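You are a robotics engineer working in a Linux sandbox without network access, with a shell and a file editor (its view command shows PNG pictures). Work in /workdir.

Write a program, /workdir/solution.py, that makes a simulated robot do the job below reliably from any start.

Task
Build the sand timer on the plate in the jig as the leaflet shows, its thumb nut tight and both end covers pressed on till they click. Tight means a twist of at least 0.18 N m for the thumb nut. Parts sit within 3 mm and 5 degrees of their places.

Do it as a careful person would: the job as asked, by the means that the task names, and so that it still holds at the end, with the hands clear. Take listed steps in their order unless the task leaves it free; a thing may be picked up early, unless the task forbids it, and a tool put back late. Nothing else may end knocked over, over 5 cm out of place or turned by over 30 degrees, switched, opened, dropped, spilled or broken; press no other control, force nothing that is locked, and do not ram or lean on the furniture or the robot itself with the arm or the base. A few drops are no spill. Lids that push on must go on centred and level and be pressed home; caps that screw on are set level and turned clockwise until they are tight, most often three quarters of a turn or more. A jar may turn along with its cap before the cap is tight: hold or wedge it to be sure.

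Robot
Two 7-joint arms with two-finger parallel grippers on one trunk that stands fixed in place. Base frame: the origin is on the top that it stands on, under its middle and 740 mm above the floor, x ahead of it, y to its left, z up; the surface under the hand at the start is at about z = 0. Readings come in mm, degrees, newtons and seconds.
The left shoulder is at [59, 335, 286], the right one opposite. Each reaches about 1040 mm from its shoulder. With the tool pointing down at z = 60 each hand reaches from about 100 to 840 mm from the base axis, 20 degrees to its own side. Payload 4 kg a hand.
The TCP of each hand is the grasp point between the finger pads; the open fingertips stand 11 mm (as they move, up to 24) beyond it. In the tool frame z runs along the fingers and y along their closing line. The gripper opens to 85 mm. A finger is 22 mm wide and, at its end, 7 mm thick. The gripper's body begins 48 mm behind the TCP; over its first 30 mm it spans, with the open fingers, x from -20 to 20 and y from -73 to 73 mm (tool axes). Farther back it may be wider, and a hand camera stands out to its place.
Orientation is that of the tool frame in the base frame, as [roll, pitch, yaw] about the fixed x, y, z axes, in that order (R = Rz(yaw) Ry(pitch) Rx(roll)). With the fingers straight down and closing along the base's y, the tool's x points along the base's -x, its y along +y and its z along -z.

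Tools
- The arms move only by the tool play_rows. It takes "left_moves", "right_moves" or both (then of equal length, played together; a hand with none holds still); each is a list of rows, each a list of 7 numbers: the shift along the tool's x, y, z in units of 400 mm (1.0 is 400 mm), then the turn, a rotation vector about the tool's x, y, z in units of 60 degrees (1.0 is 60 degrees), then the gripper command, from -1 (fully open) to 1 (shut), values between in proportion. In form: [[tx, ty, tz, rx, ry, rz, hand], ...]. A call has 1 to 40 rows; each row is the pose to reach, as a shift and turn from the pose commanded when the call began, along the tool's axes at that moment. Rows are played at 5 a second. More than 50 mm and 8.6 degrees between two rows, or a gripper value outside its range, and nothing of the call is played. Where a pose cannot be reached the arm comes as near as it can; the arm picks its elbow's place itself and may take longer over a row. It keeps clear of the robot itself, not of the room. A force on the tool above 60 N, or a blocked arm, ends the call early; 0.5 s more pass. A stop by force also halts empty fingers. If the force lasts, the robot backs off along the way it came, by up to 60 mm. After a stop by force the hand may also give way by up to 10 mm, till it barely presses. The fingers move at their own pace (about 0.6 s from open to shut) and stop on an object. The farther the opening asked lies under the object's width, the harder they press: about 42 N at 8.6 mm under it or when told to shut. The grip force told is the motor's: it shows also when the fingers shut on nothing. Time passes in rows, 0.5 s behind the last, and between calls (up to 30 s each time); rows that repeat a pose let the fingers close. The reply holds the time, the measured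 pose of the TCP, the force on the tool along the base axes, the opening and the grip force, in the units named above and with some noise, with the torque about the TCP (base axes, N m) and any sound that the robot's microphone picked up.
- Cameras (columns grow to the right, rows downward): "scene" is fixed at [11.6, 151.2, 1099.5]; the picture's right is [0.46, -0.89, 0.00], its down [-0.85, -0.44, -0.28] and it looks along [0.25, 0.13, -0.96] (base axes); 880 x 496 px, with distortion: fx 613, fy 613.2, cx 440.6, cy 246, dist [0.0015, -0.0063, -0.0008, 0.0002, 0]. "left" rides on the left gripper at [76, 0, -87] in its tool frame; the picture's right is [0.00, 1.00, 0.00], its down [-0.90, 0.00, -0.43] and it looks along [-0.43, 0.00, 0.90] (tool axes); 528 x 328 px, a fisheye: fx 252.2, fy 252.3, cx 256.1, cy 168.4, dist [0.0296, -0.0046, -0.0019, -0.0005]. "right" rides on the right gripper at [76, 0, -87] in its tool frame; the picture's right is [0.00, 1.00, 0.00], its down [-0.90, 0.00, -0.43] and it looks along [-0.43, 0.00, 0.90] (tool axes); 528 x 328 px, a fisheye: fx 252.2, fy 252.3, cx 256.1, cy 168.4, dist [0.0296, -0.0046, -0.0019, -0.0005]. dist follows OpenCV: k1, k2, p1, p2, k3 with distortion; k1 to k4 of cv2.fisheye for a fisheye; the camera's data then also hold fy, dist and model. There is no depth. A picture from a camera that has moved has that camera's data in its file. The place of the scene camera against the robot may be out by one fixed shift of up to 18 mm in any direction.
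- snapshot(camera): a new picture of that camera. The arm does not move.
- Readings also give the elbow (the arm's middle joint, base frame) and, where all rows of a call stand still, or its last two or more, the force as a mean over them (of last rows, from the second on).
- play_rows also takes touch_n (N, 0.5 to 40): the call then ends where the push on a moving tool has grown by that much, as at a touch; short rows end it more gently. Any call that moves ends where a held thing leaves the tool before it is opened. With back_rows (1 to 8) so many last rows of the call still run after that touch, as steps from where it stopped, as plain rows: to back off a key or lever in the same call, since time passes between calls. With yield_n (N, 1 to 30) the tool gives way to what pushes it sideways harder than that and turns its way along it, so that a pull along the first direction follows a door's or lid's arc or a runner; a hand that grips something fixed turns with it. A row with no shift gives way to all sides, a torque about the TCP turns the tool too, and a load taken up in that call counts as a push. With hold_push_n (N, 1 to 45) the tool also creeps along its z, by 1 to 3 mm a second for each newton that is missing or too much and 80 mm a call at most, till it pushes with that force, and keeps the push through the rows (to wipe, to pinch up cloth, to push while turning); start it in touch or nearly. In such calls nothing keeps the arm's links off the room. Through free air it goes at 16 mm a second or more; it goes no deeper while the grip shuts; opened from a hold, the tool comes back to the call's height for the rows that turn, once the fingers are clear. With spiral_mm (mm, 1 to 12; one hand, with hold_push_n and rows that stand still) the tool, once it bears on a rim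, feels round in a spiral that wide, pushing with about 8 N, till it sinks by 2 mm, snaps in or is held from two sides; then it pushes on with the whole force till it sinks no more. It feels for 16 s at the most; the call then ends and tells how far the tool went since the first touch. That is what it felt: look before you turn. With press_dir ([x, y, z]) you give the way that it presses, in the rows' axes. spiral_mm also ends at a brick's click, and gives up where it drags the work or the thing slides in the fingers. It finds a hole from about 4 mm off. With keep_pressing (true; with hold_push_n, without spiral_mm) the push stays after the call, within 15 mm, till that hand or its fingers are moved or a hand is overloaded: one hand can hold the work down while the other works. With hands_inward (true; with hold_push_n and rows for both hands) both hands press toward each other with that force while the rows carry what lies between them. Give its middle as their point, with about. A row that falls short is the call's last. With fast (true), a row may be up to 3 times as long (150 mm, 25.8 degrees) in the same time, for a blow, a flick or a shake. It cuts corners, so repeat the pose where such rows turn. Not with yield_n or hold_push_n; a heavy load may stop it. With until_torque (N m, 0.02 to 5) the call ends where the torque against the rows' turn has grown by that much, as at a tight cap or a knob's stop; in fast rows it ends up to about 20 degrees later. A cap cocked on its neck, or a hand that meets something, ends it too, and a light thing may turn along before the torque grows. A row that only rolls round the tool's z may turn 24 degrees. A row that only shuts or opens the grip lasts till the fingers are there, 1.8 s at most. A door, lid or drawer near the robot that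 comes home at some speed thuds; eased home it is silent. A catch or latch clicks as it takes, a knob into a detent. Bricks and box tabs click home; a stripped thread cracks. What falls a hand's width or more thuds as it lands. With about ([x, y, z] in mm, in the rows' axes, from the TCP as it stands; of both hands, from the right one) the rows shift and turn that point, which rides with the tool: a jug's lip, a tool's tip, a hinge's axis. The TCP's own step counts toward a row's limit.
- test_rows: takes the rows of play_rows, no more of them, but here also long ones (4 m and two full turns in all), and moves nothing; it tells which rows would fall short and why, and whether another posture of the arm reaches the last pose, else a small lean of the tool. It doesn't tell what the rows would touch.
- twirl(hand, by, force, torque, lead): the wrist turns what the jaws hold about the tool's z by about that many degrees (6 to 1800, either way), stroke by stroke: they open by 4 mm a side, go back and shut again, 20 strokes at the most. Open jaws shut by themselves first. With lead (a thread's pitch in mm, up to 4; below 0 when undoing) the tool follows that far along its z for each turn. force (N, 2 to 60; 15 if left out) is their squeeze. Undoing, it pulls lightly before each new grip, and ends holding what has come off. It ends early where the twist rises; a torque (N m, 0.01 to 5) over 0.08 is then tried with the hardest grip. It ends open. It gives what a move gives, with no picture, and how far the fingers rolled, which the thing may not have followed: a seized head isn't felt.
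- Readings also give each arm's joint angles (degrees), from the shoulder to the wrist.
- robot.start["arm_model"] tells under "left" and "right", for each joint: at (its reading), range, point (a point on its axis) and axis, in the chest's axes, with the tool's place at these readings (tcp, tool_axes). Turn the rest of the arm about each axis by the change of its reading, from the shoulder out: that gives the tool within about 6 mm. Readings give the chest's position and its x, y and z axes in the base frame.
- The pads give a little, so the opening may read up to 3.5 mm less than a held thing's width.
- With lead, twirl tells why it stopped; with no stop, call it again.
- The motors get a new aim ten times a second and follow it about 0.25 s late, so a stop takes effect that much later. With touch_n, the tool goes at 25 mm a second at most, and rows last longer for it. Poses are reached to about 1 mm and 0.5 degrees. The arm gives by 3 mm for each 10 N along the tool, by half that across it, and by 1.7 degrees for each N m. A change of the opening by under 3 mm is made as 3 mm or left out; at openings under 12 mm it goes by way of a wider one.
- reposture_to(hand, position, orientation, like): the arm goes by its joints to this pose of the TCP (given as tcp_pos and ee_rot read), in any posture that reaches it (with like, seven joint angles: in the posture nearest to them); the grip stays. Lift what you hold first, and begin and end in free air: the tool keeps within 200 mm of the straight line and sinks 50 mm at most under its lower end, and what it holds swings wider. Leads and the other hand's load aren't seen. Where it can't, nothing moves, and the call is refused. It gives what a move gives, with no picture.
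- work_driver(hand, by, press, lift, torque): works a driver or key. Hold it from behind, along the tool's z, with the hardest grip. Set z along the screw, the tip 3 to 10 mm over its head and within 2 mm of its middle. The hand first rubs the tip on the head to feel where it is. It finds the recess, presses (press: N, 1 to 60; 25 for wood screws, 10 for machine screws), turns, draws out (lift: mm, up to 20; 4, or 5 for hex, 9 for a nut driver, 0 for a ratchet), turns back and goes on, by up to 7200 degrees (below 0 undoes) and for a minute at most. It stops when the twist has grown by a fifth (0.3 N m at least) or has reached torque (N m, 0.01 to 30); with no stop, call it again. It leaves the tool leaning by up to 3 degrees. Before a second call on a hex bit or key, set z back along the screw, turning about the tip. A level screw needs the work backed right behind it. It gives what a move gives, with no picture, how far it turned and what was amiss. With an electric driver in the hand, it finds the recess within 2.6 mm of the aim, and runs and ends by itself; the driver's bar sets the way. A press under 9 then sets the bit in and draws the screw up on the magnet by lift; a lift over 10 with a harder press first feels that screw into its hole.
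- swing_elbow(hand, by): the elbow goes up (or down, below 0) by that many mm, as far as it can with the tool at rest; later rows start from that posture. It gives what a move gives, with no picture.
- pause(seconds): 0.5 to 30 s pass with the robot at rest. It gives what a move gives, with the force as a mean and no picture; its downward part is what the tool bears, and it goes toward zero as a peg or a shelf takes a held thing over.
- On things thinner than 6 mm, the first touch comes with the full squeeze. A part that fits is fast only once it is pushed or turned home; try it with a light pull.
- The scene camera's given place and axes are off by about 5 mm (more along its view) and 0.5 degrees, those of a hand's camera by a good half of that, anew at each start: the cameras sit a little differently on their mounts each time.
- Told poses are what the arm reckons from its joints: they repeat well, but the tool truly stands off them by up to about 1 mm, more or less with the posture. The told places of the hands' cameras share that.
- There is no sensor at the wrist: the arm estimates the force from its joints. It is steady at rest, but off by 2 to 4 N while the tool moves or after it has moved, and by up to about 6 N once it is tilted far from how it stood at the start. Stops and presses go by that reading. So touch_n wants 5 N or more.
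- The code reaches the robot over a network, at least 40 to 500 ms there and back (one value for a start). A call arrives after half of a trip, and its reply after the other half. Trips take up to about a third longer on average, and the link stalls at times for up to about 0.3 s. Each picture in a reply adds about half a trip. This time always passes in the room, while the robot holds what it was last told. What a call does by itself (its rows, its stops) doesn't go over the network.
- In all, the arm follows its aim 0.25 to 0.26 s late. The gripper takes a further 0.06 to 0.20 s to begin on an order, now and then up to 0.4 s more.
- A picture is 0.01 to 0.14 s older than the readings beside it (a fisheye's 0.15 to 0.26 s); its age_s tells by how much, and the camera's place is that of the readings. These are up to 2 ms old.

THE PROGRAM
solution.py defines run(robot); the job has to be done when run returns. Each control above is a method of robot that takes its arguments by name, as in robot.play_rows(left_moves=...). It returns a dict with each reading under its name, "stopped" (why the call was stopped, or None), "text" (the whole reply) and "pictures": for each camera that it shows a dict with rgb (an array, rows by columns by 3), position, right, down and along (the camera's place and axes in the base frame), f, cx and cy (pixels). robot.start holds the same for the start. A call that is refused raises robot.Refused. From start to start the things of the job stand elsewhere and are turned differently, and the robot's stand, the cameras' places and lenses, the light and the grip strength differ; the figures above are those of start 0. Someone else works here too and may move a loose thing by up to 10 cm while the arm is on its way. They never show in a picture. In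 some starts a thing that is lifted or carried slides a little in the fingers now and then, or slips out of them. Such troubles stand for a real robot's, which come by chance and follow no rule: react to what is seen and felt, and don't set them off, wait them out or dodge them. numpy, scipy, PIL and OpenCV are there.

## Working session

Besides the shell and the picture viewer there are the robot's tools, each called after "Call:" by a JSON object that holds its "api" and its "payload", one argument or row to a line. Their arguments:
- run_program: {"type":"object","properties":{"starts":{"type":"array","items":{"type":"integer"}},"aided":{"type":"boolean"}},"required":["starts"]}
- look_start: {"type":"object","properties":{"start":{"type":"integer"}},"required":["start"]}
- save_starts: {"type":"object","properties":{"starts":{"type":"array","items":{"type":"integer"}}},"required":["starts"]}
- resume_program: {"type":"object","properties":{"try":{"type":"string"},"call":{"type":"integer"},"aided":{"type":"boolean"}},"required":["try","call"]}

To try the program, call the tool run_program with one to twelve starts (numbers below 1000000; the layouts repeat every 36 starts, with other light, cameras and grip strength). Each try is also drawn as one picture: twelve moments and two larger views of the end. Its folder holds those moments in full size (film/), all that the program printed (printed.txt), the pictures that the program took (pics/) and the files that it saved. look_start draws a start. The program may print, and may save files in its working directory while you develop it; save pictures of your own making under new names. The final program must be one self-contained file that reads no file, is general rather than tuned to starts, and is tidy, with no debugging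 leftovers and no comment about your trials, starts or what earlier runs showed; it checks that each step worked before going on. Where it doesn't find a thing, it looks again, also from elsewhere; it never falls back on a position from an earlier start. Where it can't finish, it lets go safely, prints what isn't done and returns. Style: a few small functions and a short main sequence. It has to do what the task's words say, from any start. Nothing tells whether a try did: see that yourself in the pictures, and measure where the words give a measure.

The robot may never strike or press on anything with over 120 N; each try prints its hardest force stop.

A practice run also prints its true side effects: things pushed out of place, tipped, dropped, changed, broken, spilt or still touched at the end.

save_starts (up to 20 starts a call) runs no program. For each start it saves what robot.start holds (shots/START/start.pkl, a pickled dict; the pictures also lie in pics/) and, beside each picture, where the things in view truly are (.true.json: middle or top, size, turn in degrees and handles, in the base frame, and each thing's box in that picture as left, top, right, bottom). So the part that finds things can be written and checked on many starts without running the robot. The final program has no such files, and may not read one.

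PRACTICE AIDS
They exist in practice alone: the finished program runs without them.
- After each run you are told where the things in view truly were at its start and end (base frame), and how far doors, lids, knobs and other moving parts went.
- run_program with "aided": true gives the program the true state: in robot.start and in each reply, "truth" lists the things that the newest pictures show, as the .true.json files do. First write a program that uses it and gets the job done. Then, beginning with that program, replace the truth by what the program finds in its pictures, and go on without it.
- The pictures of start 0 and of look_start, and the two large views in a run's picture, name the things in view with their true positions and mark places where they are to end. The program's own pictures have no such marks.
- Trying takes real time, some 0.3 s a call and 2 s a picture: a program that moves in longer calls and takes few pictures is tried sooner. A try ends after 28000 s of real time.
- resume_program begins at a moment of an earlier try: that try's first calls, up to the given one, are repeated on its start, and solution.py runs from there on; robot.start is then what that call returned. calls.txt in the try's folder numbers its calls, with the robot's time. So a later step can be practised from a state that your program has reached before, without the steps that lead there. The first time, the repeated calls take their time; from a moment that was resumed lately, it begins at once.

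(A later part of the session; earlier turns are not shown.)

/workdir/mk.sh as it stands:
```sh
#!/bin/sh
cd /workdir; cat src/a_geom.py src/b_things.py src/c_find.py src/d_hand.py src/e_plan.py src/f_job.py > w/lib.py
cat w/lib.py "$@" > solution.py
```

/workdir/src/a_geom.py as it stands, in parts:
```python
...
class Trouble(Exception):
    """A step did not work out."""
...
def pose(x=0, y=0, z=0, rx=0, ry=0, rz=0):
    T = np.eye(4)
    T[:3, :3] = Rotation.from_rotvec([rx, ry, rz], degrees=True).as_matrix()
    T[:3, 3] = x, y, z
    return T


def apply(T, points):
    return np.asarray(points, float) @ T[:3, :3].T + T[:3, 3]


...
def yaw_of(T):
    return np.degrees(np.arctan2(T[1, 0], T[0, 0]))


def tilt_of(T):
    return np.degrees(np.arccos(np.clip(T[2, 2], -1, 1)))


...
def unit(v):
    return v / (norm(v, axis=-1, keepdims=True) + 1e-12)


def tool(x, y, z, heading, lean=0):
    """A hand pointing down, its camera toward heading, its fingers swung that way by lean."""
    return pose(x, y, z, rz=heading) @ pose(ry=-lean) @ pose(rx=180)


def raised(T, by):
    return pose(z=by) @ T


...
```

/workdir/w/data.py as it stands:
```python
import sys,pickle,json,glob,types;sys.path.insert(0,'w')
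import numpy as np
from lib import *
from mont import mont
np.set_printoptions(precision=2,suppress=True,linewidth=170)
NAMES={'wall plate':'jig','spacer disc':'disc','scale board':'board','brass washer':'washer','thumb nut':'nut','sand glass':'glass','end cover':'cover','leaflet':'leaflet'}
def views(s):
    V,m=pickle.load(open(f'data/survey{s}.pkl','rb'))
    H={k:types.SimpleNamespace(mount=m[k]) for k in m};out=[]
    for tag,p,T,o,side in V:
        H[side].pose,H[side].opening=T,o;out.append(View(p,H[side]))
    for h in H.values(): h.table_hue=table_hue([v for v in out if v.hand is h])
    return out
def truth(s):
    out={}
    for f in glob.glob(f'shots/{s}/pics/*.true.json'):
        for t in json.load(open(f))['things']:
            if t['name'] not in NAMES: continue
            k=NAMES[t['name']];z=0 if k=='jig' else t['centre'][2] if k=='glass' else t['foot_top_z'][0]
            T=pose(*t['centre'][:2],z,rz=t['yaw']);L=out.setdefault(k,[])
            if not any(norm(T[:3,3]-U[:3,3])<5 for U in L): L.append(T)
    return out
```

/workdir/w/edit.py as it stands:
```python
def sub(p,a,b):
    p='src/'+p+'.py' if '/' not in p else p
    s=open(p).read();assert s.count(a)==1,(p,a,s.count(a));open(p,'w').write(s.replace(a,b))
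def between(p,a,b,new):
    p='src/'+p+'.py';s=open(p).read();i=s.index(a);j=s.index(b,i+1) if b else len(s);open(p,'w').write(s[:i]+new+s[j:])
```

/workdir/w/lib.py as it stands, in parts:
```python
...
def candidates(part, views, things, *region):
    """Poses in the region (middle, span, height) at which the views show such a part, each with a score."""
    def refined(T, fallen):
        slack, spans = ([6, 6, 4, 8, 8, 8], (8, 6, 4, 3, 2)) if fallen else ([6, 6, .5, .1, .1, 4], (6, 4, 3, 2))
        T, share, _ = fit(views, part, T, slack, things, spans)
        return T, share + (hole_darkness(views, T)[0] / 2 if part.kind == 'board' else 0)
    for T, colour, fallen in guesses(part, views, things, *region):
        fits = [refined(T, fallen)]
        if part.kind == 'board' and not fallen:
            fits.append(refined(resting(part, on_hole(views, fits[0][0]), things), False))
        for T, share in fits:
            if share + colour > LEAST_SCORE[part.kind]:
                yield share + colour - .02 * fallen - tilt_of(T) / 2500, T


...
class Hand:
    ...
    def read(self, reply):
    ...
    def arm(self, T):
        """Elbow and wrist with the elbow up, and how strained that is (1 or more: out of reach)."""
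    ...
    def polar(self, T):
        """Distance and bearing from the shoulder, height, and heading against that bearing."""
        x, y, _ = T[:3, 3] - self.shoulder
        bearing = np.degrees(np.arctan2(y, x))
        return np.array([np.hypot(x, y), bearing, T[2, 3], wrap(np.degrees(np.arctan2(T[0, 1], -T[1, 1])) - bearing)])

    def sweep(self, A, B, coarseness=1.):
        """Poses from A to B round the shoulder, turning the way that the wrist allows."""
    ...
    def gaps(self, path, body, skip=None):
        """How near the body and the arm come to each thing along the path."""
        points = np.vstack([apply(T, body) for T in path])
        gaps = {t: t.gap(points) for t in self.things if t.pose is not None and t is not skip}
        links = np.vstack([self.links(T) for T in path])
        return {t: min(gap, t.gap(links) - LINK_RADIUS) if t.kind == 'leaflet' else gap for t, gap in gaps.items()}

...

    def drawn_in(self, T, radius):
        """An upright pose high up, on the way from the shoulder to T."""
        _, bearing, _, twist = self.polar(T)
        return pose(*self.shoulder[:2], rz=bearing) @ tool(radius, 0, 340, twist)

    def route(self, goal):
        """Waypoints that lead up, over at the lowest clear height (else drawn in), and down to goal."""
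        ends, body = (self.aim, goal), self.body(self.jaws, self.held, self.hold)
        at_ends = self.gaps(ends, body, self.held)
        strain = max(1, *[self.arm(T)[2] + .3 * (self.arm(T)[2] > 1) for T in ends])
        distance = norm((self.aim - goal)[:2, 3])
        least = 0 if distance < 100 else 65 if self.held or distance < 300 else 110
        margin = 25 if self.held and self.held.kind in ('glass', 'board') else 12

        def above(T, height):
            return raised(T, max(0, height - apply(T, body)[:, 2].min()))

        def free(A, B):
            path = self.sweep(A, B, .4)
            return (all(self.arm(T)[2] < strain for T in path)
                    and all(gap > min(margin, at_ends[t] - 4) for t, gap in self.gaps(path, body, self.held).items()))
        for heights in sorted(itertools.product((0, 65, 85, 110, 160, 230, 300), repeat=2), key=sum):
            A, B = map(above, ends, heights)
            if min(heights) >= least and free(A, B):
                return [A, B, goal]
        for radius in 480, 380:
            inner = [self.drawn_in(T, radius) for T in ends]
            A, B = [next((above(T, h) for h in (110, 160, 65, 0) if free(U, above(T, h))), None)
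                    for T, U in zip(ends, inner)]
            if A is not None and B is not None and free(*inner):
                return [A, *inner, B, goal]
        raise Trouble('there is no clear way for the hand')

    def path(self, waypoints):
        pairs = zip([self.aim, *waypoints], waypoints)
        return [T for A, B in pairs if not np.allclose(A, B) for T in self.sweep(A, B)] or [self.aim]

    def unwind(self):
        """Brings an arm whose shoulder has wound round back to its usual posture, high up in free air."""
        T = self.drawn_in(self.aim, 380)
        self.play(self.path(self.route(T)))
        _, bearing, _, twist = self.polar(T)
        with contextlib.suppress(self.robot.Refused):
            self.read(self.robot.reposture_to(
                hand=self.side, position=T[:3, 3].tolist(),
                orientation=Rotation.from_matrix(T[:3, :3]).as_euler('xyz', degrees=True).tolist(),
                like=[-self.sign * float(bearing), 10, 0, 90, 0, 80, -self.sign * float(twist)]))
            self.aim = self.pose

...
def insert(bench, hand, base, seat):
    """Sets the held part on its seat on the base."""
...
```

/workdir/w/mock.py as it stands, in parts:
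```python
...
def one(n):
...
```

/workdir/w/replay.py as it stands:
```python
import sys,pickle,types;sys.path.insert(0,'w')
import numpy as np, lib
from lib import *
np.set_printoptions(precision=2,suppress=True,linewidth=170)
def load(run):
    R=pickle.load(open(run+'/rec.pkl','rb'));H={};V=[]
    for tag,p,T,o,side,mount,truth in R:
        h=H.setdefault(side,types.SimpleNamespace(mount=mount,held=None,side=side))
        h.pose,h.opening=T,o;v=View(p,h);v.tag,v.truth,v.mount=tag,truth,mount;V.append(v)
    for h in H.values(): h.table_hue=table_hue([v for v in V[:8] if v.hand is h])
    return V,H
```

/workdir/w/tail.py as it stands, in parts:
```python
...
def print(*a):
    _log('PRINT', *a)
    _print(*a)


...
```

```bash
cd /workdir; cat w/t12.py; cat w/mock.py; cat w/edit.py; cat w/log.sh
```

```text
"""locator on recorded local searches: t12.py kind [runs...]"""
from replay import *
import re,glob,time
NAMES={'jig':'wall plate','disc':'spacer disc','board':'scale board','washer':'brass washer','nut':'thumb nut','glass':'sand glass','cover':'end cover','leaflet':'leaflet'}
SEAT={'disc':26,'board':32,'washer':44,'nut':47,'glass':71}
def scene(V,i,kind):
    things=[Thing(k) for k in [*SHAPES,'cover']]
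    get=lambda k:next(t for t in things if t.kind==k)
    get('robot').pose=np.eye(4)
    tr={}
    for v in V[:12]:
        for t in v.truth or []: tr.setdefault(t['name'],t)
    j=tr['wall plate'];J=pose(*j['centre'][:2],rz=j['yaw']);l=tr['leaflet']
    if apply(inv(J),l['centre'])[1]<0: J=J@pose(rz=180)
    for k in('jig','plate','racks'): get(k).pose=J
    get('leaflet').pose=pose(*l['centre'][:2],rz=l['yaw'])
    order=['disc','board','washer','nut','glass','cover']
    for k in order[:order.index(kind)]:
        get(k).pose,get(k).fixed=raised(J,SEAT[k]),True
    return things,get(kind)
def cases(kind,runs=None):
    for run in sorted(glob.glob('runs/0*_start*')):
        if int(run[5:8])<18 or runs and not any(r in run for r in runs): continue
        try: L=open(run+'/log.txt').read()
        except: continue
        if 'SEARCH '+kind not in L: continue
        V,H=load(run)
        calls=re.findall(r'SEARCH (\w+)|#(\d+)',L);last=0;seen=set();done=[]
        for k,n in calls:
            if n: last=int(n);continue
            i=next((i for i in range(last,len(V)) if V[i].tag=='search' and V[i-1].tag!='search'),None)
            if i is None or i in seen: continue
            seen.add(i)
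            if k!=kind or len({v.hand.side for v in V[i:i+3]})>1 or V[i].tool[2,3]==380 or abs(V[i].tool[2,3]-380)<2 and abs(V[i+1].tool[2,3]-380)<2: continue
            vs=V[i:i+3]
            for v in vs: v.hand.mount=v.mount
            mid=np.mean([apply(v.tool,[0,0,v.tool[2,3]/-v.tool[2,2]]) for v in vs],0)
            ts=[t for v in vs for t in v.truth or [] if t['name']==NAMES[kind]]
            if not ts: continue
            t=min(ts,key=lambda t:norm(np.array(t['centre'][:2])-mid[:2]))
            if (t['centre'],t['tilt']) in done: continue
            done.append((t['centre'],t['tilt']))
            yield run,i,V,vs,mid,t,ts
CEN={'disc':3,'board':25,'washer':1.5,'nut':5.5,'glass':0,'cover':8.5}
if __name__=='__main__':
  kind=sys.argv[1]
  for run,i,V,vs,mid,t,ts in cases(kind,sys.argv[2:]):
    things,part=scene(V,i,kind);part.searches=1;t0=time.time()
    found=sorted([c for h in(14,55) for c in candidates(part,vs,things,mid,200,h)],key=lambda c:-c[0])
    for o in things:
        if o.pose is None and o is not part and o.kind!='board':
            c=[u for v in vs for u in v.truth or [] if u['name']==NAMES.get(o.kind) and u['centre']!=t['centre'] and u['tilt']<10]
            if c: o.pose=pose(*c[0]['centre'][:2],c[0]['foot_top_z'][0],rz=c[0]['yaw'])
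    found=[f for f in found if not taken(part,f[1],things)]
    if not found: print(run[5:],i,'NONE',t['centre'],t['tilt']);continue
    s,T=found[0];c=apply(T,[0,0,CEN[kind]])
    t=min(ts,key=lambda t:norm(c-t['centre']));e=c-t['centre']
    dt=abs(tilt_of(T)-t['tilt'])
    if part.round: dt=min(dt,abs(180-tilt_of(T)-t['tilt']))
    other=next((s2 for s2,U in found if norm(apply(U,[0,0,CEN[kind]])-c)<30 and (offset(part,T,U)>5 and offset(part,T@pose(rz=180),U)>5) and not(part.round and abs(U[:3,2]@T[:3,2])>.95 and norm(apply(U,[0,0,CEN[kind]])-c)<4)),0)
    print(run[5:],i,f"true t{t['tilt']} z{t['centre'][2]:.0f} est t{tilt_of(T):.0f} err",e.round(1),f's {s:.2f} next {other:.2f} {time.time()-t0:.0f}s','BAD' if norm(e)>4 or dt>8 and kind!='glass' else '',flush=True)
"""Whole sequence with a perfect robot and true poses: tests planning and routes only."""
import data,lib,time,sys,traceback
from data import *
from multiprocessing import Pool
class Robot:
    class Refused(Exception): pass
    def __init__(s,n):
        s.start=pickle.load(open(f'shots/{n}/start.pkl','rb'));s.log=[];s.rows=0
def play(h,path,**o):
    h.robot.rows+=len(path);h.aim=h.pose=path[-1];h.twist=h.polar(h.pose)[3];h.elbow_height=9999;h.swivel=h.polar(h.pose)[1]
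    h.opening=h.jaws+(SQUEEZE if h.held or getattr(h,'closing',0) else 0)
    if h.held: h.held.pose=h.pose@h.hold
    return {'stopped':None,'text':'heard: snap'}
def grip(h,w):
    h.closing=w<h.jaws;h.jaws=w;play(h,[h.aim]);h.closing=0
Hand.play=play;Hand.grip=grip;Hand.look=lambda h:types.SimpleNamespace(hand=h);Hand.read0=Hand.read
Hand.read=lambda h,r:(h.read0(r) if 'left_tcp_pos' in r else r)
Hand.settle=lambda h,T:play(h,[T])
lib.fit=lambda v,t,g,*a,**k:(g,1.,np.eye(4));lib.table_hue=lambda v:0;lib.hole_darkness=lambda *a:[1]
Robot.twirl=lambda s,**k:{'stopped':'torque asked for'};Robot.play_rows=lambda s,**k:{}
pick0=lib.pick
def pick(h,p,g,w):
    h.robot.log.append(f'{p.kind[:2]}:{h.side[0]}'+(f'{180-tilt_of(g):.0f}' if tilt_of(g)<179 else '')+(f'@{g[0,3]:.0f}' if p.kind in('board','glass') else '')+(f'w34' if w==34 else '')+(f'(gap{room(h,p.pose@g,w,p):.0f})' if room(h,p.pose@g,w,p)<5 else ''));pick0(h,p,g,w)
lib.pick=pick
pd0=lib.put_down
def pd(b,h,g): h.robot.log.append('aside');p=h.held;pd0(b,h,g);p.pose=g
lib.put_down=pd
def one(n):
    tr=truth(n);R=Robot(n);t0=time.time()
    def fj(b,v): b.set_jig(tr['jig'][0]);b['leaflet'].pose=tr['leaflet'][0];return True
    def loc(parts,v,things,*a):
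        for p in parts:
            if p.pose is None:
                p.pose=tr[p.kind].pop()
                if p.kind=='glass':
                    T=resting(p,p.pose,things);T[2,3]=p.pose[2,3];p.pose=T
    lib.find_jig=fj;lib.locate=loc;lib.print=lambda *a:R.log.append('!!'+' '.join(a)[:70])
    try: lib.run(R)
    except Exception as e: R.log.append(traceback.format_exc()[-400:])
    return f'{n} {time.time()-t0:.0f}s {R.rows} '+' '.join(R.log[:14])
with Pool(2) as p:
    for o in p.imap(one,[int(a) for a in sys.argv[1:]] or range(36)): print(o)
def sub(p,a,b):
    p='src/'+p+'.py' if '/' not in p else p
    s=open(p).read();assert s.count(a)==1,(p,a,s.count(a));open(p,'w').write(s.replace(a,b))
def between(p,a,b,new):
    p='src/'+p+'.py';s=open(p).read();i=s.index(a);j=s.index(b,i+1) if b else len(s);open(p,'w').write(s[:i]+new+s[j:])
#!/bin/sh
# usage: log.sh run [from-pattern] [lines]
sed -e "s/play_rows //; s/the force on the tool changed by as much as was asked/TOUCH/; s/stopped in row //; s/ (\(left\|right\) hand)//; s/'//g; s/  */ /g; s/\[ /[/g; s/hold_push_n/push/; s/spiral_mm/sp/; s/ tilt 0.0//;s/\.0\b//g" runs/$1/log.txt | grep -v swing_elbow | awk -v p="${2:-.}" '$0~p{f=1} f' | head -${3:-200} | cut -c1-170
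```

```bash
cd /workdir; cat w/drop.py w/lab2.py; ls runs | tail -30
```

```text
# ---- drop lab
import random
_DROP = {'at': None, 'left': {}}
_play0, _pick1 = Hand.play, pick


def _play(self, path, **o):
    if self.held and _DROP['at'] is not None and not o:
        P = np.array([T[:3, 3] for T in [self.aim, *path]])
        run = np.cumsum(norm(np.diff(P, axis=0), axis=1))
        k = int(np.searchsorted(run, _DROP['at']))
        if k < len(path):
            part, jaws = self.held, self.jaws
            _DROP['at'] = None
            _DROP['left'][part] -= 1
            if k > 15:
                _play0(self, path[:k - 5])
                path, k = path[k - 5:], 5
            path = path[:k + 3] + [path[:k + 3][-1]] * 2
            rows = self.rows(path)
            for row in rows[self.side + '_moves'][max(k - 1, 0):]:
                row[6] = max(-1., row[6] - 24 / 42.5)
            self.held = None
            self.read(self.robot.play_rows(**rows))
            self.aim = self.pose
            part.pose = path[k] @ self.hold
            self.robot.pause(seconds=2)
            _log('DROP', part.kind, 'from', part.pose[:3, 3], 'in jig', (inv(_DROP['bench']['jig'].pose) @ part.pose)[:2, 3])
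            _DROP['last'] = part
            raise Trouble('dropped')
        _DROP['at'] -= run[-1]
    return _play0(self, path, **o)


def pick(hand, part, grasp, width):
    _DROP['at'] = None
    if _DROP['left'].get(part, 0) > 0:
        d = norm((part.pose - _DROP['bench']['jig'].pose)[:2, 3]) - 90 * (part.kind == 'cover')
        _DROP['at'] = random.uniform(.65, 1) * (max(d, 0) + 110)
    _pick1(hand, part, grasp, width)


Hand.play = _play
_look0 = Hand.look


def _look(self):
    view = _look0(self)
    part = _DROP.pop('last', None)
    if part:
        for t in _STATE['truth'] or []:
            if _NAMES.get(t['name']) == part.kind:
                _log('LANDED', f'#{len(_REC) - 1}', part.kind, t['centre'], 'tilt', t.get('tilt'), t['foot_top_z'], 'in jig',
                     apply(inv(_DROP['bench']['jig'].pose), t['centre'])[:2].round())
    return view


Hand.look = _look


def _tumble(bench, part, turn, rise):
    J = bench['jig'].pose
    others = [t for t in bench.things if t is not part and t.pose is not None]
    goals = []
    while len(goals) < 60:
        T = J @ pose(random.uniform(-330, 330), random.uniform(-260, 40), rise, rz=random.uniform(0, 360)) @ part.lying(turn)
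        if T[0, 3] > 170 and norm(abs(T[:2, 3]) - SHOULDER[:2]) > 280 and all(t.gap(apply(raised(T, -rise), part.edges[::3, :3])) > (40 if part.kind == 'board' else 15) for t in others):
            goals.append(T)
    try:
        hand, goal = fetch(bench, part, goals, True)
        if hand is None:
            return _log('NO TUMBLE', part.kind)
        put_down(bench, hand, goal)
    except Trouble as e:
        _log('TUMBLE FAILED', e)
        back_off(bench)
    _log('TUMBLED', part.kind, tilt_of(turn))
    part.searches = 0
    search(bench, part)


_search1 = search


def search(bench, part):
    if len(_REC) > 330:
        raise Trouble('enough')
    _search1(bench, part)
    for t in _STATE['truth'] or []:
        if _NAMES.get(t['name']) == part.kind and norm(part.pose[:2, 3] - t['centre'][:2]) < 60:
            _log('TRUE', f'#{len(_REC) - 1}', part.kind, t['centre'], 'tilt', t.get('tilt'), 'EST', round(tilt_of(part.pose)), 'in jig',
                 apply(inv(bench['jig'].pose), t['centre'])[:2].round())


def _run0(robot):
    bench = _DROP['bench'] = Bench(robot)
    random.seed(int(robot.start['left_tcp_pos'][0] * 10))
    plate, board, nut = bench['plate'], bench['board'], bench['nut']
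    covers = [thing for thing in bench.things if thing.kind == 'cover']
    try:
        take_stock(bench)
        clear_jig(bench)
        attempt(bench, bench['disc'], install, plate, pose(z=26))
        mode = random.randrange(3)
        if mode:
            _tumble(bench, board, pose(rx=80), 35)
        if mode == 2:
            _tumble(bench, board, pose(rx=160), 25)
        _DROP['left'][board] = 3 * (mode == 0)
        attempt(bench, board, install, plate, pose(z=32))
        _DROP['left'][bench['washer']] = 1
        attempt(bench, bench['washer'], install, board, pose(z=12))
        _tumble(bench, nut, pose(ry=85), 6)
        attempt(bench, nut, tighten, board)
        attempt(bench, bench['glass'], install, board, pose(z=39))
        _tumble(bench, covers[0], pose(ry=85), 6)
        if mode < 2:
            _tumble(bench, covers[0], pose(ry=150), 4)
        attempt(bench, covers[0], install, board, pose(123, 0, 40.2))
    except Trouble as e:
        print('GAVE UP', e)
    withdraw(bench)
024_start20
024_start22
024_start3
024_start31
024_start5
024_start8
025_start36
025_start37
025_start38
025_start39
025_start40
025_start41
025_start42
025_start43
025_start44
025_start45
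025_start46
025_start47
026_start48
026_start49
026_start50
026_start51
026_start52
026_start53
026_start54
026_start55
026_start56
026_start57
026_start58
026_start59
```

```bash
cd /workdir; python3 - <<'E'
import sys;sys.path.insert(0,'w')
from edit import *
sub('c_find',"yield share + colour - .02 * fallen - tilt_of(T) / 2500, T","yield share + colour - fallen * (.07 if part.round else .02) - tilt_of(T) / 2500, T")
sub('d_hand','''    def drawn_in(self, T, radius):
        """An upright pose high up, on the way from the shoulder to T."""
        _, bearing, _, twist = self.polar(T)
        return pose(*self.shoulder[:2], rz=bearing) @ tool(radius, 0, 340, twist)''','''    def drawn_in(self, T, radius, height):
        """An upright pose on the way from the shoulder to T."""
        _, bearing, _, twist = self.polar(T)
        return pose(*self.shoulder[:2], rz=bearing) @ tool(radius, 0, height, twist)''')
sub('d_hand','''        for radius in 480, 380:
            inner = [self.drawn_in(T, radius) for T in ends]''','''        for height, radius in itertools.product((110, 150, 220, 340) if self.held else (340,), (480, 380)):
            inner = [self.drawn_in(T, radius, height) for T in ends]''')
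sub('d_hand',"T = self.drawn_in(self.aim, 380)","T = self.drawn_in(self.aim, 380, 340)")
E
./mk.sh; cd /workdir; (OMP_NUM_THREADS=1 timeout 550 python3 w/t12.py nut; OMP_NUM_THREADS=1 timeout 200 python3 w/t12.py disc) > w/o1.txt 2>&1 & OMP_NUM_THREADS=1 timeout 550 python3 w/t12.py washer > w/o2.txt 2>&1; wait; cat w/o1.txt w/o2.txt
```

```text
020_start28 37 true t0 z6 est t0 err [-0.2 -0.1 -0.5] s 1.85 next 1.46 3s 
023_start33 45 true t0 z6 est t0 err [-0.1  0.4 -0.5] s 1.80 next 1.42 4s 
024_start0 34 true t0 z6 est t0 err [ 0.1  0.5 -0.5] s 1.73 next 1.39 5s 
024_start0 39 true t0 z6 est t0 err [ 0.2  0.7 -0.5] s 1.76 next 1.40 4s 
024_start1 35 true t180 z6 est t0 err [ 0.1 -0.1 -0.5] s 1.84 next 1.70 5s 
024_start1 40 true t90 z13 est t78 err [-2.5 -0.2  2.3] s 1.45 next 1.27 5s BAD
024_start19 44 true t0 z6 est t7 err [-1.2  1.   0.2] s 1.66 next 1.60 4s 
024_start19 49 true t0 z6 est t0 err [-0.1  1.2 -0.5] s 1.45 next 1.31 4s 
024_start19 55 true t0 z6 est t0 err [-0.4  1.  -0.6] s 1.65 next 1.43 4s 
024_start2 34 true t0 z6 est t0 err [-0.6  0.2 -0.5] s 1.68 next 1.39 5s 
024_start2 40 true t0 z49 est t0 err [ 0.1 -0.3  0.8] s 1.75 next 1.35 4s 
024_start20 49 true t0 z6 est t0 err [ 1.3  0.6 -0.3] s 1.49 next 1.33 3s 
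024_start20 54 true t0 z6 est t0 err [ 0.3 -0.3 -0.3] s 1.55 next 1.44 5s 
024_start3 34 true t0 z6 est t0 err [ 0.8  0.7 -0.5] s 1.67 next 1.36 5s 
024_start31 48 true t19 z9 est t19 err [0.5 0.4 0.5] s 1.65 next 1.55 5s 
024_start31 66 true t90 z13 est t98 err [-0.3  1.5  1.3] s 1.52 next 1.17 5s 
024_start31 84 true t90 z13 est t87 err [-1.  -0.2 -1.3] s 1.53 next 1.21 5s 
024_start8 53 true t0 z6 est t0 err [-0.2  0.5 -0.5] s 1.72 next 1.51 6s 
024_start8 58 true t0 z6 est t0 err [-0.5 -0.1 -0.4] s 1.72 next 1.53 5s 
025_start36 34 true t90 z13 est t83 err [-1.3  2.2 -1.3] s 1.41 next 1.13 4s 
025_start45 47 true t0 z6 est t0 err [-0.4  0.4 -0.4] s 1.68 next 1.28 4s 
026_start50 45 true t0 z6 est t0 err [ 0.5  0.8 -0.5] s 1.59 next 1.21 5s 
026_start51 44 true t0 z6 est t0 err [ 0.  -0.3 -0.5] s 1.81 next 1.47 3s 
026_start58 41 true t90 z13 est t91 err [-0.3  0.2 -0.3] s 1.65 next 1.11 3s 
026_start58 47 true t0 z6 est t0 err [ 0.7  0.2 -0.3] s 1.68 next 1.39 5s 
023_start25 17 true t180 z3 est t0 err [-0.5  0.5  0.1] s 1.41 next 1.11 6s 
023_start33 17 true t0 z29 est t0 err [-1.1 -0.3 -2. ] s 1.40 next 1.34 6s 
024_start11 16 true t0 z16 est t0 err [-0.2 -0.2 -0. ] s 1.57 next 1.11 4s 
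024_start11 22 true t180 z3 est t0 err [-0.4 -0.2  0. ] s 1.62 next 1.49 4s 
024_start11 35 true t180 z3 est t0 err [ 0.1 -0.1  0. ] s 1.63 next 1.53 7s 
024_start22 16 true t0 z3 est t0 err [ 0.5 -0.1 -0. ] s 1.60 next 1.47 6s 
024_start22 21 true t0 z3 est t0 err [ 0.4  0.3 -0. ] s 1.62 next 1.25 4s 
024_start5 18 true t0 z29 est t57 err [-163.   -29.1   -5.4] s 1.08 next 1.04 6s BAD
024_start5 23 true t0 z29 est t57 err [-166.2  -35.7   -8.5] s 1.04 next 1.01 6s BAD
020_start25 33 true t180 z2 est t0 err [-0.2  0.1 -0.5] s 1.40 next 1.28 4s 
020_start25 63 true t180 z2 est t0 err [-0.7  0.6 -0.5] s 1.57 next 1.45 3s 
020_start26 47 true t0 z15 est t0 err [-0.   0.5 -0.4] s 1.83 next 1.76 6s 
020_start26 52 NONE [-1562.0, 216.0, -728.0] 90
020_start32 28 true t0 z2 est t0 err [-0.1  0.3 -0.5] s 1.44 next 1.37 3s 
020_start32 33 true t0 z2 est t0 err [-0.5  0.  -0.5] s 1.73 next 1.62 4s 
020_start32 48 true t0 z2 est t0 err [-0.4  0.4 -0.6] s 1.74 next 1.62 3s 
020_start32 53 true t0 z2 est t0 err [-0.2  0.2 -0.6] s 1.71 next 1.62 3s 
024_start19 28 true t25 z11 est t29 err [-0.9  0.8 -0.9] s 1.62 next 1.54 4s 
024_start20 29 true t0 z2 est t0 err [-0.9  0.2 -0.4] s 1.52 next 1.41 3s 
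024_start20 34 true t0 z2 est t0 err [-0.2 -0.2 -0.5] s 1.47 next 1.36 2s 
024_start20 39 true t0 z2 est t0 err [-0.8 -0.  -0.5] s 1.60 next 1.54 3s 
024_start20 44 true t0 z2 est t0 err [-1.1 -0.5 -0.5] s 1.58 next 1.49 3s 
024_start31 28 true t0 z15 est t0 err [-0.6  0.3 -0.4] s 1.78 next 1.68 5s 
024_start31 33 true t0 z14 est t0 err [-0.9  0.5 -0.5] s 1.79 next 1.71 5s 
024_start8 30 true t0 z46 est t9 err [-0.4  0.1  0.7] s 1.46 next 1.42 6s BAD
024_start8 37 true t180 z2 est t25 err [2.  1.3 3.5] s 1.48 next 1.46 5s BAD
026_start48 40 true t142 z9 est t33 err [ 0.6  0.2 -1.3] s 1.20 next 1.19 5s 
026_start48 128 true t142 z9 est t36 err [ 0.3 -0.5 -1.8] s 1.34 next 1.26 4s 
026_start48 158 true t146 z8 est t35 err [ 0.5  0.1 -0.9] s 1.47 next 1.35 5s 
026_start59 39 true t77 z34 est t104 err [0.8 8.  9.7] s 0.96 next 0.94 3s BAD
026_start59 59 true t78 z33 est t100 err [2.  6.2 6. ] s 0.97 next 0.97 4s BAD
026_start59 122 true t77 z33 est t94 err [-172.3   -4.3  -12.6] s 1.08 next 0.92 5s BAD
026_start59 287 true t77 z33 est t99 err [ 1.4 -2.2  0.7] s 0.98 next 0.95 4s 
```

```bash
cd /workdir; python3 - <<'E'
s=open('w/mock.py').read()
s=s.replace("    h.robot.rows+=len(path);","    if h.held:\n        z=max(T[2,3] for T in path)\n        if z>190: h.robot.log.append(f'HIGH{z:.0f}')\n    h.robot.rows+=len(path);")
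s=s.replace("R.log[:14]","R.log[:20]")
open('w/mock.py','w').write(s)
E
OMP_NUM_THREADS=1 timeout 570 python3 w/mock.py
```

```text
0 10s 1072 di:r12 bo:l12@-0 wa:r nu:r gl:l@-36 HIGH257 co:l HIGH324 co:r
1 9s 984 di:r bo:l@-0 wa:r nu:r gl:l@36 co:r co:r
2 10s 1024 di:r bo:l12@0 wa:r nu:r gl:r@36 co:l co:l36(gap3)
3 13s 1073 di:l bo:r24@-0 wa:l nu:l gl:r@36 co:l co:r
4 9s 995 di:r bo:l12@0 wa:r nu:r gl:l@36 co:l co:l
5 8s 1042 di:r bo:l@-0 wa:r nu:r gl:l@36 co:l co:r
6 11s 1005 di:r bo:l12@-0 HIGH255 wa:r nu:r gl:l@36 co:l co:l
7 9s 1067 di:r bo:l@-0 HIGH253 wa:r nu:r12 gl:r@-36 co:l co:r
8 14s 1000 di:r bo:l12@0 HIGH325 wa:r nu:r gl:r@36(gap4) co:r co:r12
9 15s 1009 di:l bo:r36@33 aside bo:r24@30 wa:l nu:l gl:l@36 co:r(gap1) co:r
10 12s 1129 gl:l@36 aside di:r bo:l12@0 wa:r nu:l12 gl:l@36 co:l co:l
11 10s 1024 di:r bo:l12@-0 HIGH255 wa:r nu:r gl:r@36 HIGH332 co:l co:l
12 10s 995 di:r bo:l12@0 wa:r nu:r gl:l@36 co:r co:r
13 10s 1061 di:r bo:l12@0 gl:r@36 aside wa:r nu:r gl:r@36 co:l co:r
14 16s 1165 gl:l@-36 aside di:l bo:r@-0 wa:l nu:l gl:l@-36 co:r36w34 aside co:l12 co:l
15 13s 1179 gl:l@-50 aside di:r bo:l12@0 wa:r nu:l gl:r@36 co:l co:l36
16 11s 1119 di:r12 bo:l12@0 HIGH255 wa:r nu:r12 gl:r@-36 HIGH327 co:l co:r
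17 9s 1062 di:r bo:l24@-0 wa:r nu:r gl:r@36 co:l co:r
18 16s 1216 gl:r@50 aside di:l bo:l12@0 wa:l nu:r gl:r@36 co:l co:r
19 11s 1053 di:r bo:l12@0 HIGH325 wa:r nu:r gl:l@50 co:l co:r
20 14s 955 di:r bo:r@0 wa:r nu:r gl:l@36 co:l(gap3) co:l(gap3)
21 13s 1109 di:l bo:r@-0 gl:r@-36 aside wa:l nu:l gl:r@-36 co:r48 co:l
22 10s 991 di:r bo:l@-0 wa:r nu:r gl:l@50 co:l co:l
23 10s 1044 di:r bo:l@0 HIGH323 wa:r nu:r gl:l@-36 co:l co:r24
24 16s 1132 gl:l@-36 aside di:l bo:r@0 wa:l nu:r gl:l@-36 co:r co:r
25 26s 1188 di:r bo:l@0 HIGH323 wa:r nu:r HIGH327 gl:l@85 co:l co:r12w34 aside co:l
26 12s 1064 di:r bo:l12@0 HIGH255 wa:r nu:r gl:l@36 co:l co:r24
27 13s 1095 gl:l@-36 aside di:r bo:l12@0 wa:r nu:l gl:l@-36 co:l co:r24 HIGH257
28 14s 993 gl:l12@-37 aside di:r bo:r@-0 wa:r nu:r12 gl:l@-36 co:l co:l24
29 13s 1000 di:r bo:l12@0 HIGH255 wa:r nu:r gl:l@36 HIGH257 co:l co:l
30 13s 1079 di:l bo:l@-0 wa:r nu:r gl:r@36 co:l24 co:r12
31 11s 1019 di:r bo:l@0 wa:r nu:l gl:r@36 co:r co:l
32 11s 1080 di:r bo:l12@0 wa:r nu:l gl:r@36 co:l co:l
33 11s 1052 di:r bo:l12@0 wa:r nu:l gl:r@-36 co:r co:l
34 13s 1118 gl:l@68 aside di:r bo:l12@0 wa:r nu:r gl:l@36 co:l co:r
35 16s 988 di:l bo:l@-0 wa:l nu:r gl:l@36 co:l24 co:l12w34 aside co:l
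```

```bash
cd /workdir; cat w/mock_dbg.py | head -30; cat > w/mock_high.py <<'E'
import re
s=open('w/mock.py').read().split('with Pool(2)')[0]
exec(s)
route0=Hand.route
def route(h,goal):
    r=route0(h,goal)
    if h.held and max(T[2,3] for T in r)>190:
        body=h.body(h.jaws,h.held,h.hold)
        print('HIGH',h.held.kind,h.side,[h.polar(T).round() for T in [h.aim,*r]])
        J=next(t for t in h.things if t.kind=='jig').pose
        print('  jig',J[:2,3].round(),round(yaw_of(J)),'from',(inv(J)@h.held.pose)[:3,3].round(),round(yaw_of(inv(J)@h.held.pose)),'to',round(yaw_of(inv(J)@goal@h.hold)))
        at=h.gaps((h.aim,goal),body,h.held)
        for H in (65,110,160):
            A,B=[raised(T,max(0,H-apply(T,body)[:,2].min())) for T in (h.aim,goal)]
            path=h.sweep(A,B,.4)
            print('  ',H,'strain',round(max(h.arm(T)[2] for T in path),2),{t.kind:(round(g),round(at[t])) for t,g in h.gaps(path,body,h.held).items() if g<25})
    return r
Hand.route=route
for n in map(int,sys.argv[1:]): print(one(n))
E
OMP_NUM_THREADS=1 python3 w/mock_high.py 0 6 7 8 11 16 19 23 25 26 27 29
```

```text
import re,sys
src=open('w/mock.py').read()
head,tail=src.split('with Pool(2)')
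exec(head)
route0=Hand.route
class Stop(BaseException): pass
def route(self,goal):
    try: return route0(self,goal)
    except Trouble:
        ends, body = (self.aim, goal), self.body(self.jaws, self.held, self.hold)
        out=[f'{self.side} held={self.held and self.held.kind} from {self.polar(self.aim)} s={self.arm(self.aim)[2]:.2f} tilt {180-tilt_of(self.aim):.0f} to {self.polar(goal)} s={self.arm(goal)[2]:.2f} tilt {180-tilt_of(goal):.0f}',
             'ends '+str({t.kind:round(g) for t,g in self.gaps(ends,body,self.held).items() if g<20})]
        for heights in [(h,h) for h in (0, 65, 110, 160, 230, 300)]:
            wp = [raised(T, max(0, h - apply(T, body)[:, 2].min())) for T, h in zip(ends, heights)] + [goal]
            over = self.sweep(*wp[:2], .4)
            st=[self.arm(T)[2] for T in over]
            out.append(f'  {heights} strain {max(st):.2f}@{np.argmax(st)}/{len(st)} '+str({t.kind:round(g) for t,g in self.gaps(over,body,self.held).items() if g<13}))
        self.robot.log.append('\n'+'\n'.join(out))
        raise Stop
Hand.route=route
one0=one
def one(n):
    global LOG
    class R2(Robot):
        def __init__(s,n): Robot0.__init__(s,n); LOGS.append(s.log)
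    globals()['Robot']=R2
    try: return one0(n)
    except Stop: return f'{n} '+' '.join(LOGS[-1])
    finally: globals()['Robot']=Robot0
Robot0=Robot;LOGS=[]
HIGH glass left [array([554., -42.,  53.,  60.]), array([554., -42., 257.,  60.]), array([406., -23., 140., -67.]), array([406., -23., 140., -67.])]
  jig [370. 210.] -90 from [259.  70.  34.] -72 to 180
   65 strain 0.43 {'leaflet': (12, 33), 'board': (1, 36)}
   110 strain 0.43 {'leaflet': (13, 33)}
   160 strain 0.43 {}
HIGH cover left [array([600., -49.,  49.,  31.]), array([600., -49., 324.,  31.]), array([375.,   0., 136.,  90.]), array([375.,   0., 136.,  90.])]
  jig [370. 210.] -90 from [335.  81.  25.] -108 to 0
   65 strain 0.58 {'leaflet': (-28, 30)}
   110 strain 0.58 {'leaflet': (-19, 30)}
   160 strain 0.59 {'leaflet': (-1, 30)}
0 13s 1072 di:r12 bo:l12@-0 wa:r nu:r gl:l@-36 HIGH257 co:l HIGH324 co:r
HIGH board left [array([304.,  14.,  50.,  22.]), array([304.,  14., 255.,  22.]), array([392., -34., 255., -56.]), array([392., -34., 111., -56.])]
  jig [320. 110.] -90 from [-295.   35.   25.] -54 to 180
   65 strain 0.47 {'leaflet': (-36, 30)}
   110 strain 0.41 {'leaflet': (-23, 30)}
   160 strain 0.36 {'leaflet': (-2, 30)}
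6 10s 1005 di:r bo:l12@-0 HIGH255 wa:r nu:r gl:l@36 co:l co:l
HIGH board left [array([425.,  34.,  48.,   9.]), array([425.,  34., 133.,   9.]), array([346., -20., 253., -70.]), array([346., -20., 109., -70.])]
  jig [320. 210.] -90 from [-355.   94.   25.] -47 to 180
   65 strain 0.52 {'leaflet': (-14, 30)}
   110 strain 0.48 {'leaflet': (1, 30)}
   160 strain 0.45 {'leaflet': (23, 30)}
7 10s 1067 di:r bo:l@-0 HIGH253 wa:r nu:r12 gl:r@-36 co:l co:r
HIGH board left [array([367.,  37.,  50., -12.]), array([367.,  37., 325., -12.]), array([273., -26., 111., -64.]), array([273., -26., 111., -64.])]
  jig [370. 210.] -90 from [-342.  -18.   25.] 115 to 0
   65 strain 0.69 {'plate': (23, 34), 'leaflet': (-28, 30)}
   110 strain 0.65 {'leaflet': (-15, 30)}
   160 strain 0.54 {'leaflet': (3, 30)}
8 10s 1000 di:r bo:l12@0 HIGH325 wa:r nu:r gl:r@36(gap4) co:r co:r12
HIGH board left [array([368.,  15.,  50., -17.]), array([368.,  15., 255., -17.]), array([412., -24., 111., -66.]), array([412., -24., 111., -66.])]
  jig [370. 160.] -90 from [-264.   46.   25.] -92 to 180
   65 strain 0.42 {'leaflet': (-8, 73)}
   110 strain 0.42 {'leaflet': (6, 73)}
   160 strain 0.42 {}
HIGH glass right [array([526.,  79.,  57., 105.]), array([526.,  79., 332., 105.]), array([580.,  65., 187.,  25.]), array([580.,  65., 140.,  25.])]
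  jig [370. 160.] -90 from [ -29. -174.   40.] -86 to 180
   65 strain 0.74 {'nut': (23, 42), 'board': (20, 20), 'robot': (14, 43)}
   110 strain 0.74 {'robot': (14, 43)}
   160 strain 0.74 {'robot': (15, 43)}
11 12s 1024 di:r bo:l12@-0 HIGH255 wa:r nu:r gl:r@36 HIGH332 co:l co:l
HIGH board left [array([243.,  29.,  50.,  45.]), array([243.,  29., 135.,  45.]), array([352., -39., 255., -51.]), array([352., -39., 111., -51.])]
  jig [270. 110.] -90 from [-336.    3.   25.] 164 to 0
   65 strain 0.77 {'leaflet': (-17, 30)}
   110 strain 0.69 {'leaflet': (-2, 30)}
   160 strain 0.58 {'leaflet': (20, 30)}
HIGH glass right [array([400.,  24.,  53., -14.]), array([400.,  24., 327., -14.]), array([550.,  60., 140.,  30.]), array([550.,  60., 140.,  30.])]
  jig [270. 110.] -90 from [283. 120.  34.] -80 to 0
   65 strain 0.48 {'leaflet': (-25, 30)}
   110 strain 0.37 {'leaflet': (-14, 30)}
   160 strain 0.41 {'leaflet': (4, 30)}
16 13s 1119 di:r12 bo:l12@0 HIGH255 wa:r nu:r12 gl:r@-36 HIGH327 co:l co:r
HIGH board left [array([357.,  -2.,  50., -10.]), array([357.,  -2., 325., -10.]), array([423., -40., 111., -50.]), array([423., -40., 111., -50.])]
  jig [320.  60.] -90 from [-259.   97.   25.] 78 to 0
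   65 strain 0.32 {'leaflet': (-28, 71)}
   110 strain 0.32 {'leaflet': (-16, 71)}
   160 strain 0.32 {'leaflet': (4, 71)}
19 13s 1053 di:r bo:l12@0 HIGH325 wa:r nu:r gl:l@50 co:l co:r
HIGH board left [array([381.,  10.,  48., -23.]), array([381.,  10., 323., -23.]), array([435., -30., 253., -60.]), array([435., -30., 109., -60.])]
  jig [370. 110.] -90 from [-285.   65.   25.] 77 to 0
   65 strain 0.54 {'leaflet': (-51, 52)}
   110 strain 0.38 {'leaflet': (-38, 52)}
   160 strain 0.38 {'leaflet': (-19, 52)}
23 12s 1044 di:r bo:l@0 HIGH323 wa:r nu:r gl:l@-36 co:l co:r24
HIGH board left [array([363.,  36.,  48.,  74.]), array([363.,  36., 253.,  74.]), array([346., -20., 323., -70.]), array([346., -20., 109., -70.])]
  jig [320. 210.] -90 from [-335.   32.   25.] -160 to 0
   65 strain 0.58 {'leaflet': (-59, 34)}
   110 strain 0.48 {'leaflet': (-45, 34)}
   160 strain 0.46 {'leaflet': (-22, 34)}
HIGH nut right [array([497.,  89.,  52.,   1.]), array([497.,  89., 327.,   1.]), array([608.,  70., 257., -10.]), array([608.,  70., 105., -10.])]
  jig [320. 210.] -90 from [  43. -250.   25.] 135 to 105
   65 strain 0.84 {'robot': (-22, 8)}
   110 strain 0.84 {'robot': (-22, 8)}
   160 strain 0.84 {'robot': (-22, 8)}
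25 28s 1188 di:r bo:l@0 HIGH323 wa:r nu:r HIGH327 gl:l@85 co:l co:r12w34 aside co:l
HIGH board left [array([341.,  15.,  50., -17.]), array([341.,  15., 255., -17.]), array([367., -28., 111., -62.]), array([367., -28., 111., -62.])]
  jig [320. 160.] -90 from [-260.   69.   25.] 88 to 0
   65 strain 0.4 {'leaflet': (-26, 24)}
   110 strain 0.4 {'leaflet': (-8, 24)}
   160 strain 0.4 {'leaflet': (15, 24)}
26 13s 1064 di:r bo:l12@0 HIGH255 wa:r nu:r gl:l@36 co:l co:r24
HIGH cover right [array([ 487.,   24.,   52., -100.]), array([ 487.,   24.,  257., -100.]), array([ 635.,   54.,  138., -144.]), array([ 635.,   54.,  138., -144.])]
  jig [370.  60.] -90 from [193. 136.  25.] -166 to 180
   65 strain 0.93 {'leaflet': (-27, 27)}
   110 strain 0.93 {'leaflet': (-15, 27)}
   160 strain 0.93 {'leaflet': (6, 27)}
27 11s 1095 gl:l@-36 aside di:r bo:l12@0 wa:r nu:l gl:l@-36 co:l co:r24 HIGH257
HIGH board left [array([271.,  19.,  50.,  40.]), array([271.,  19.,  90.,  40.]), array([333., -54., 255., -36.]), array([333., -54., 111., -36.])]
  jig [320.  60.] -90 from [-359.   -4.   25.] 149 to 0
   65 strain 0.65 {'plate': (25, 34), 'leaflet': (0, 30)}
   110 strain 0.57 {'leaflet': (12, 30)}
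   160 strain 0.47 {}
HIGH glass left [array([ 669.,  -65.,   53., -113.]), array([ 669.,  -65.,  257., -113.]), array([446., -43., 187., -47.]), array([446., -43., 140., -47.])]
  jig [320.  60.] -90 from [333.  63.  34.] -88 to 0
   65 strain 0.77 {'leaflet': (-36, 25), 'board': (24, 36)}
   110 strain 0.81 {'leaflet': (-20, 25)}
   160 strain 0.87 {'leaflet': (2, 25)}
29 13s 1000 di:r bo:l12@0 HIGH255 wa:r nu:r gl:l@36 HIGH257 co:l co:l
```

```bash
cd /workdir; python3 - <<'E'
import sys;sys.path.insert(0,'w')
from edit import *
between('d_hand',"    def drawn_in(self","    def path(self",'''    def drawn_in(self, T, radius):
        """An upright pose high up, on the way from the shoulder to T."""
        _, bearing, _, twist = self.polar(T)
        return pose(*self.shoulder[:2], rz=bearing) @ tool(radius, 0, 340, twist)

    def detour(self, A, B, outward):
        """Waypoints from A to B that bend away from the shoulder by so much."""
        path = self.sweep(A, B)
        middle = path[(len(path) - 1) // 2]
        shift = pose(*unit((middle[:3, 3] - self.shoulder) * [1, 1, 0]) * outward)
        return [A, shift @ middle, B] if outward else [A, B]

    def route(self, goal):
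        """Waypoints that lead up, over at the lowest clear height (else drawn in), and down to goal."""
        ends, body = (self.aim, goal), self.body(self.jaws, self.held, self.hold)
        at_ends = self.gaps(ends, body, self.held)
        strain = max(1, *[self.arm(T)[2] + .3 * (self.arm(T)[2] > 1) for T in ends])
        distance = norm((self.aim - goal)[:2, 3])
        least = 0 if distance < 100 else 65 if self.held or distance < 300 else 110
        margin = 25 if self.held and self.held.kind in ('glass', 'board') else 12
        levels = [height for height in (0, 65, 85, 110, 160, 230, 300) if height >= least]
        bends = (0, -70, 70, -140) if self.held and least else (0,)

        def above(T, height):
            return raised(T, max(0, height - apply(T, body)[:, 2].min()))

        def free(A, B):
            path = self.sweep(A, B, .4)
            return (all(self.arm(T)[2] < strain for T in path)
                    and all(gap > min(margin, at_ends[t] - 4) for t, gap in self.gaps(path, body, self.held).items()))
        for *heights, bend in sorted(itertools.product(levels, levels, bends), key=lambda o: o[0] + o[1] + abs(o[2])):
            way = self.detour(*map(above, ends, heights), bend)
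            if all(map(free, way, way[1:])):
                return [*way, goal]
        for radius in 480, 380:
            inner = [self.drawn_in(T, radius) for T in ends]
            A, B = [next((above(T, h) for h in (110, 160, 65, 0) if free(U, above(T, h))), None)
                    for T, U in zip(ends, inner)]
            if A is not None and B is not None and free(*inner):
                return [A, *inner, B, goal]
        raise Trouble('there is no clear way for the hand')

''')
sub('d_hand',"T = self.drawn_in(self.aim, 380, 340)","T = self.drawn_in(self.aim, 380)")
E
./mk.sh; OMP_NUM_THREADS=1 timeout 570 python3 w/mock.py
```

```text
0 14s 1059 di:r12 bo:l12@-0 wa:r nu:r gl:l@-36 co:l co:r
1 10s 984 di:r bo:l@-0 wa:r nu:r gl:l@36 co:r co:r
2 12s 1024 di:r bo:l12@0 wa:r nu:r gl:r@36 co:l co:l36(gap3)
3 14s 1073 di:l bo:r24@-0 wa:l nu:l gl:r@36 co:l co:r
4 10s 995 di:r bo:l12@0 wa:r nu:r gl:l@36 co:l co:l
5 10s 1042 di:r bo:l@-0 wa:r nu:r gl:l@36 co:l co:r
6 11s 997 di:r bo:l12@-0 wa:r nu:r gl:l@36 co:l co:l
7 12s 1060 di:r bo:l@-0 wa:r nu:r12 gl:r@-36 co:l co:r
8 14s 991 di:r bo:l12@0 wa:r nu:r gl:r@36(gap4) co:r co:r12
9 20s 1009 di:l bo:r36@33 aside bo:r24@30 wa:l nu:l gl:l@36 co:r(gap1) co:r
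10 11s 1129 gl:l@36 aside di:r bo:l12@0 wa:r nu:l12 gl:l@36 co:l co:l
11 12s 1007 di:r bo:l12@-0 wa:r nu:r gl:r@36 co:l co:l
12 10s 995 di:r bo:l12@0 wa:r nu:r gl:l@36 co:r co:r
13 12s 1061 di:r bo:l12@0 gl:r@36 aside wa:r nu:r gl:r@36 co:l co:r
14 18s 1165 gl:l@-36 aside di:l bo:r@-0 wa:l nu:l gl:l@-36 co:r36w34 aside co:l12 co:l
15 13s 1179 gl:l@-50 aside di:r bo:l12@0 wa:r nu:l gl:r@36 co:l co:l36
16 14s 1096 di:r12 bo:l12@0 wa:r nu:r12 gl:r@-36 co:l co:r
17 10s 1062 di:r bo:l24@-0 wa:r nu:r gl:r@36 co:l co:r
18 15s 1216 gl:r@50 aside di:l bo:l12@0 wa:l nu:r gl:r@36 co:l co:r
19 13s 1044 di:r bo:l12@0 wa:r nu:r gl:l@50 co:l co:r
20 13s 955 di:r bo:r@0 wa:r nu:r gl:l@36 co:l(gap3) co:l(gap3)
21 16s 1109 di:l bo:r@-0 gl:r@-36 aside wa:l nu:l gl:r@-36 co:r48 co:l
22 9s 991 di:r bo:l@-0 wa:r nu:r gl:l@50 co:l co:l
23 14s 1040 di:r bo:l@0 HIGH253 wa:r nu:r gl:l@-36 co:l co:r24
24 14s 1132 gl:l@-36 aside di:l bo:r@0 wa:l nu:r gl:l@-36 co:r co:r
25 28s 1161 di:r bo:l@0 HIGH253 wa:r nu:r gl:l@85 co:l co:r12w34 aside co:l
26 13s 1061 di:r bo:l12@0 wa:r nu:r gl:l@36 co:l co:r24
27 14s 1091 gl:l@-36 aside di:r bo:l12@0 wa:r nu:l gl:l@-36 co:l co:r24
28 13s 993 gl:l12@-37 aside di:r bo:r@-0 wa:r nu:r12 gl:l@-36 co:l co:l24
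29 15s 996 di:r bo:l12@0 wa:r nu:r gl:l@36 HIGH257 co:l co:l
30 13s 1079 di:l bo:l@-0 wa:r nu:r gl:r@36 co:l24 co:r12
31 11s 1016 di:r bo:l@0 wa:r nu:l gl:r@36 co:r co:l
32 10s 1080 di:r bo:l12@0 wa:r nu:l gl:r@36 co:l co:l
33 12s 1052 di:r bo:l12@0 wa:r nu:l gl:r@-36 co:r co:l
34 12s 1114 gl:l@68 aside di:r bo:l12@0 wa:r nu:r gl:l@36 co:l co:r
35 16s 988 di:l bo:l@-0 wa:l nu:r gl:l@36 co:l24 co:l12w34 aside co:l
```

```bash
cd /workdir; awk 'length>120{print FILENAME":"FNR": "length": "$0}' src/*.py; python3 -m pyflakes w/lib.py 2>&1 | head; wc w/lib.py
```

```text
src/a_geom.py:156: 122:     lathe([(-127.6, 0), (-127, 4.3), (-124, 8.5), (-21, 8.6), (-13, 6.8), (0, 2.5), (13, 6.8), (21, 8.6), (46, 8.6)], -1),
src/e_plan.py:59: 125:     return min(gap - 8 * (thing.kind == 'leaflet') for thing, gap in hand.gaps(path, hand.body(width + SPARE), part).items())
src/f_job.py:71: 124:         T, share, correction = fit(views, jig, jig.pose, [8, 8, .01, .01, .01, 3, 4, 4, 4, .5, .5, .5], bench.things, spans)
src/f_job.py:127: 122: MATING = {'disc': (30, 12), 'board': (24, 3), 'washer': (12, 7), 'nut': (3.5, 1.9), 'glass': (20, 4), 'cover': (9.5, 4.5)}
src/f_job.py:137: 142:     if share < LEAST_SHARE[part.kind] - leeway or part.kind == 'board' and not part.tumble() and hole_darkness(views[-1:], part.pose)[0] < .5:
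src/f_job.py:189: 122:     T, share, _ = fit([view], part, part.pose, [3, 3, 2, .01 if part.kind == 'glass' else 4, 4, .01 if part.round else 1],
python3.13: No module named pyflakes
 1321  8147 61535 w/lib.py
```

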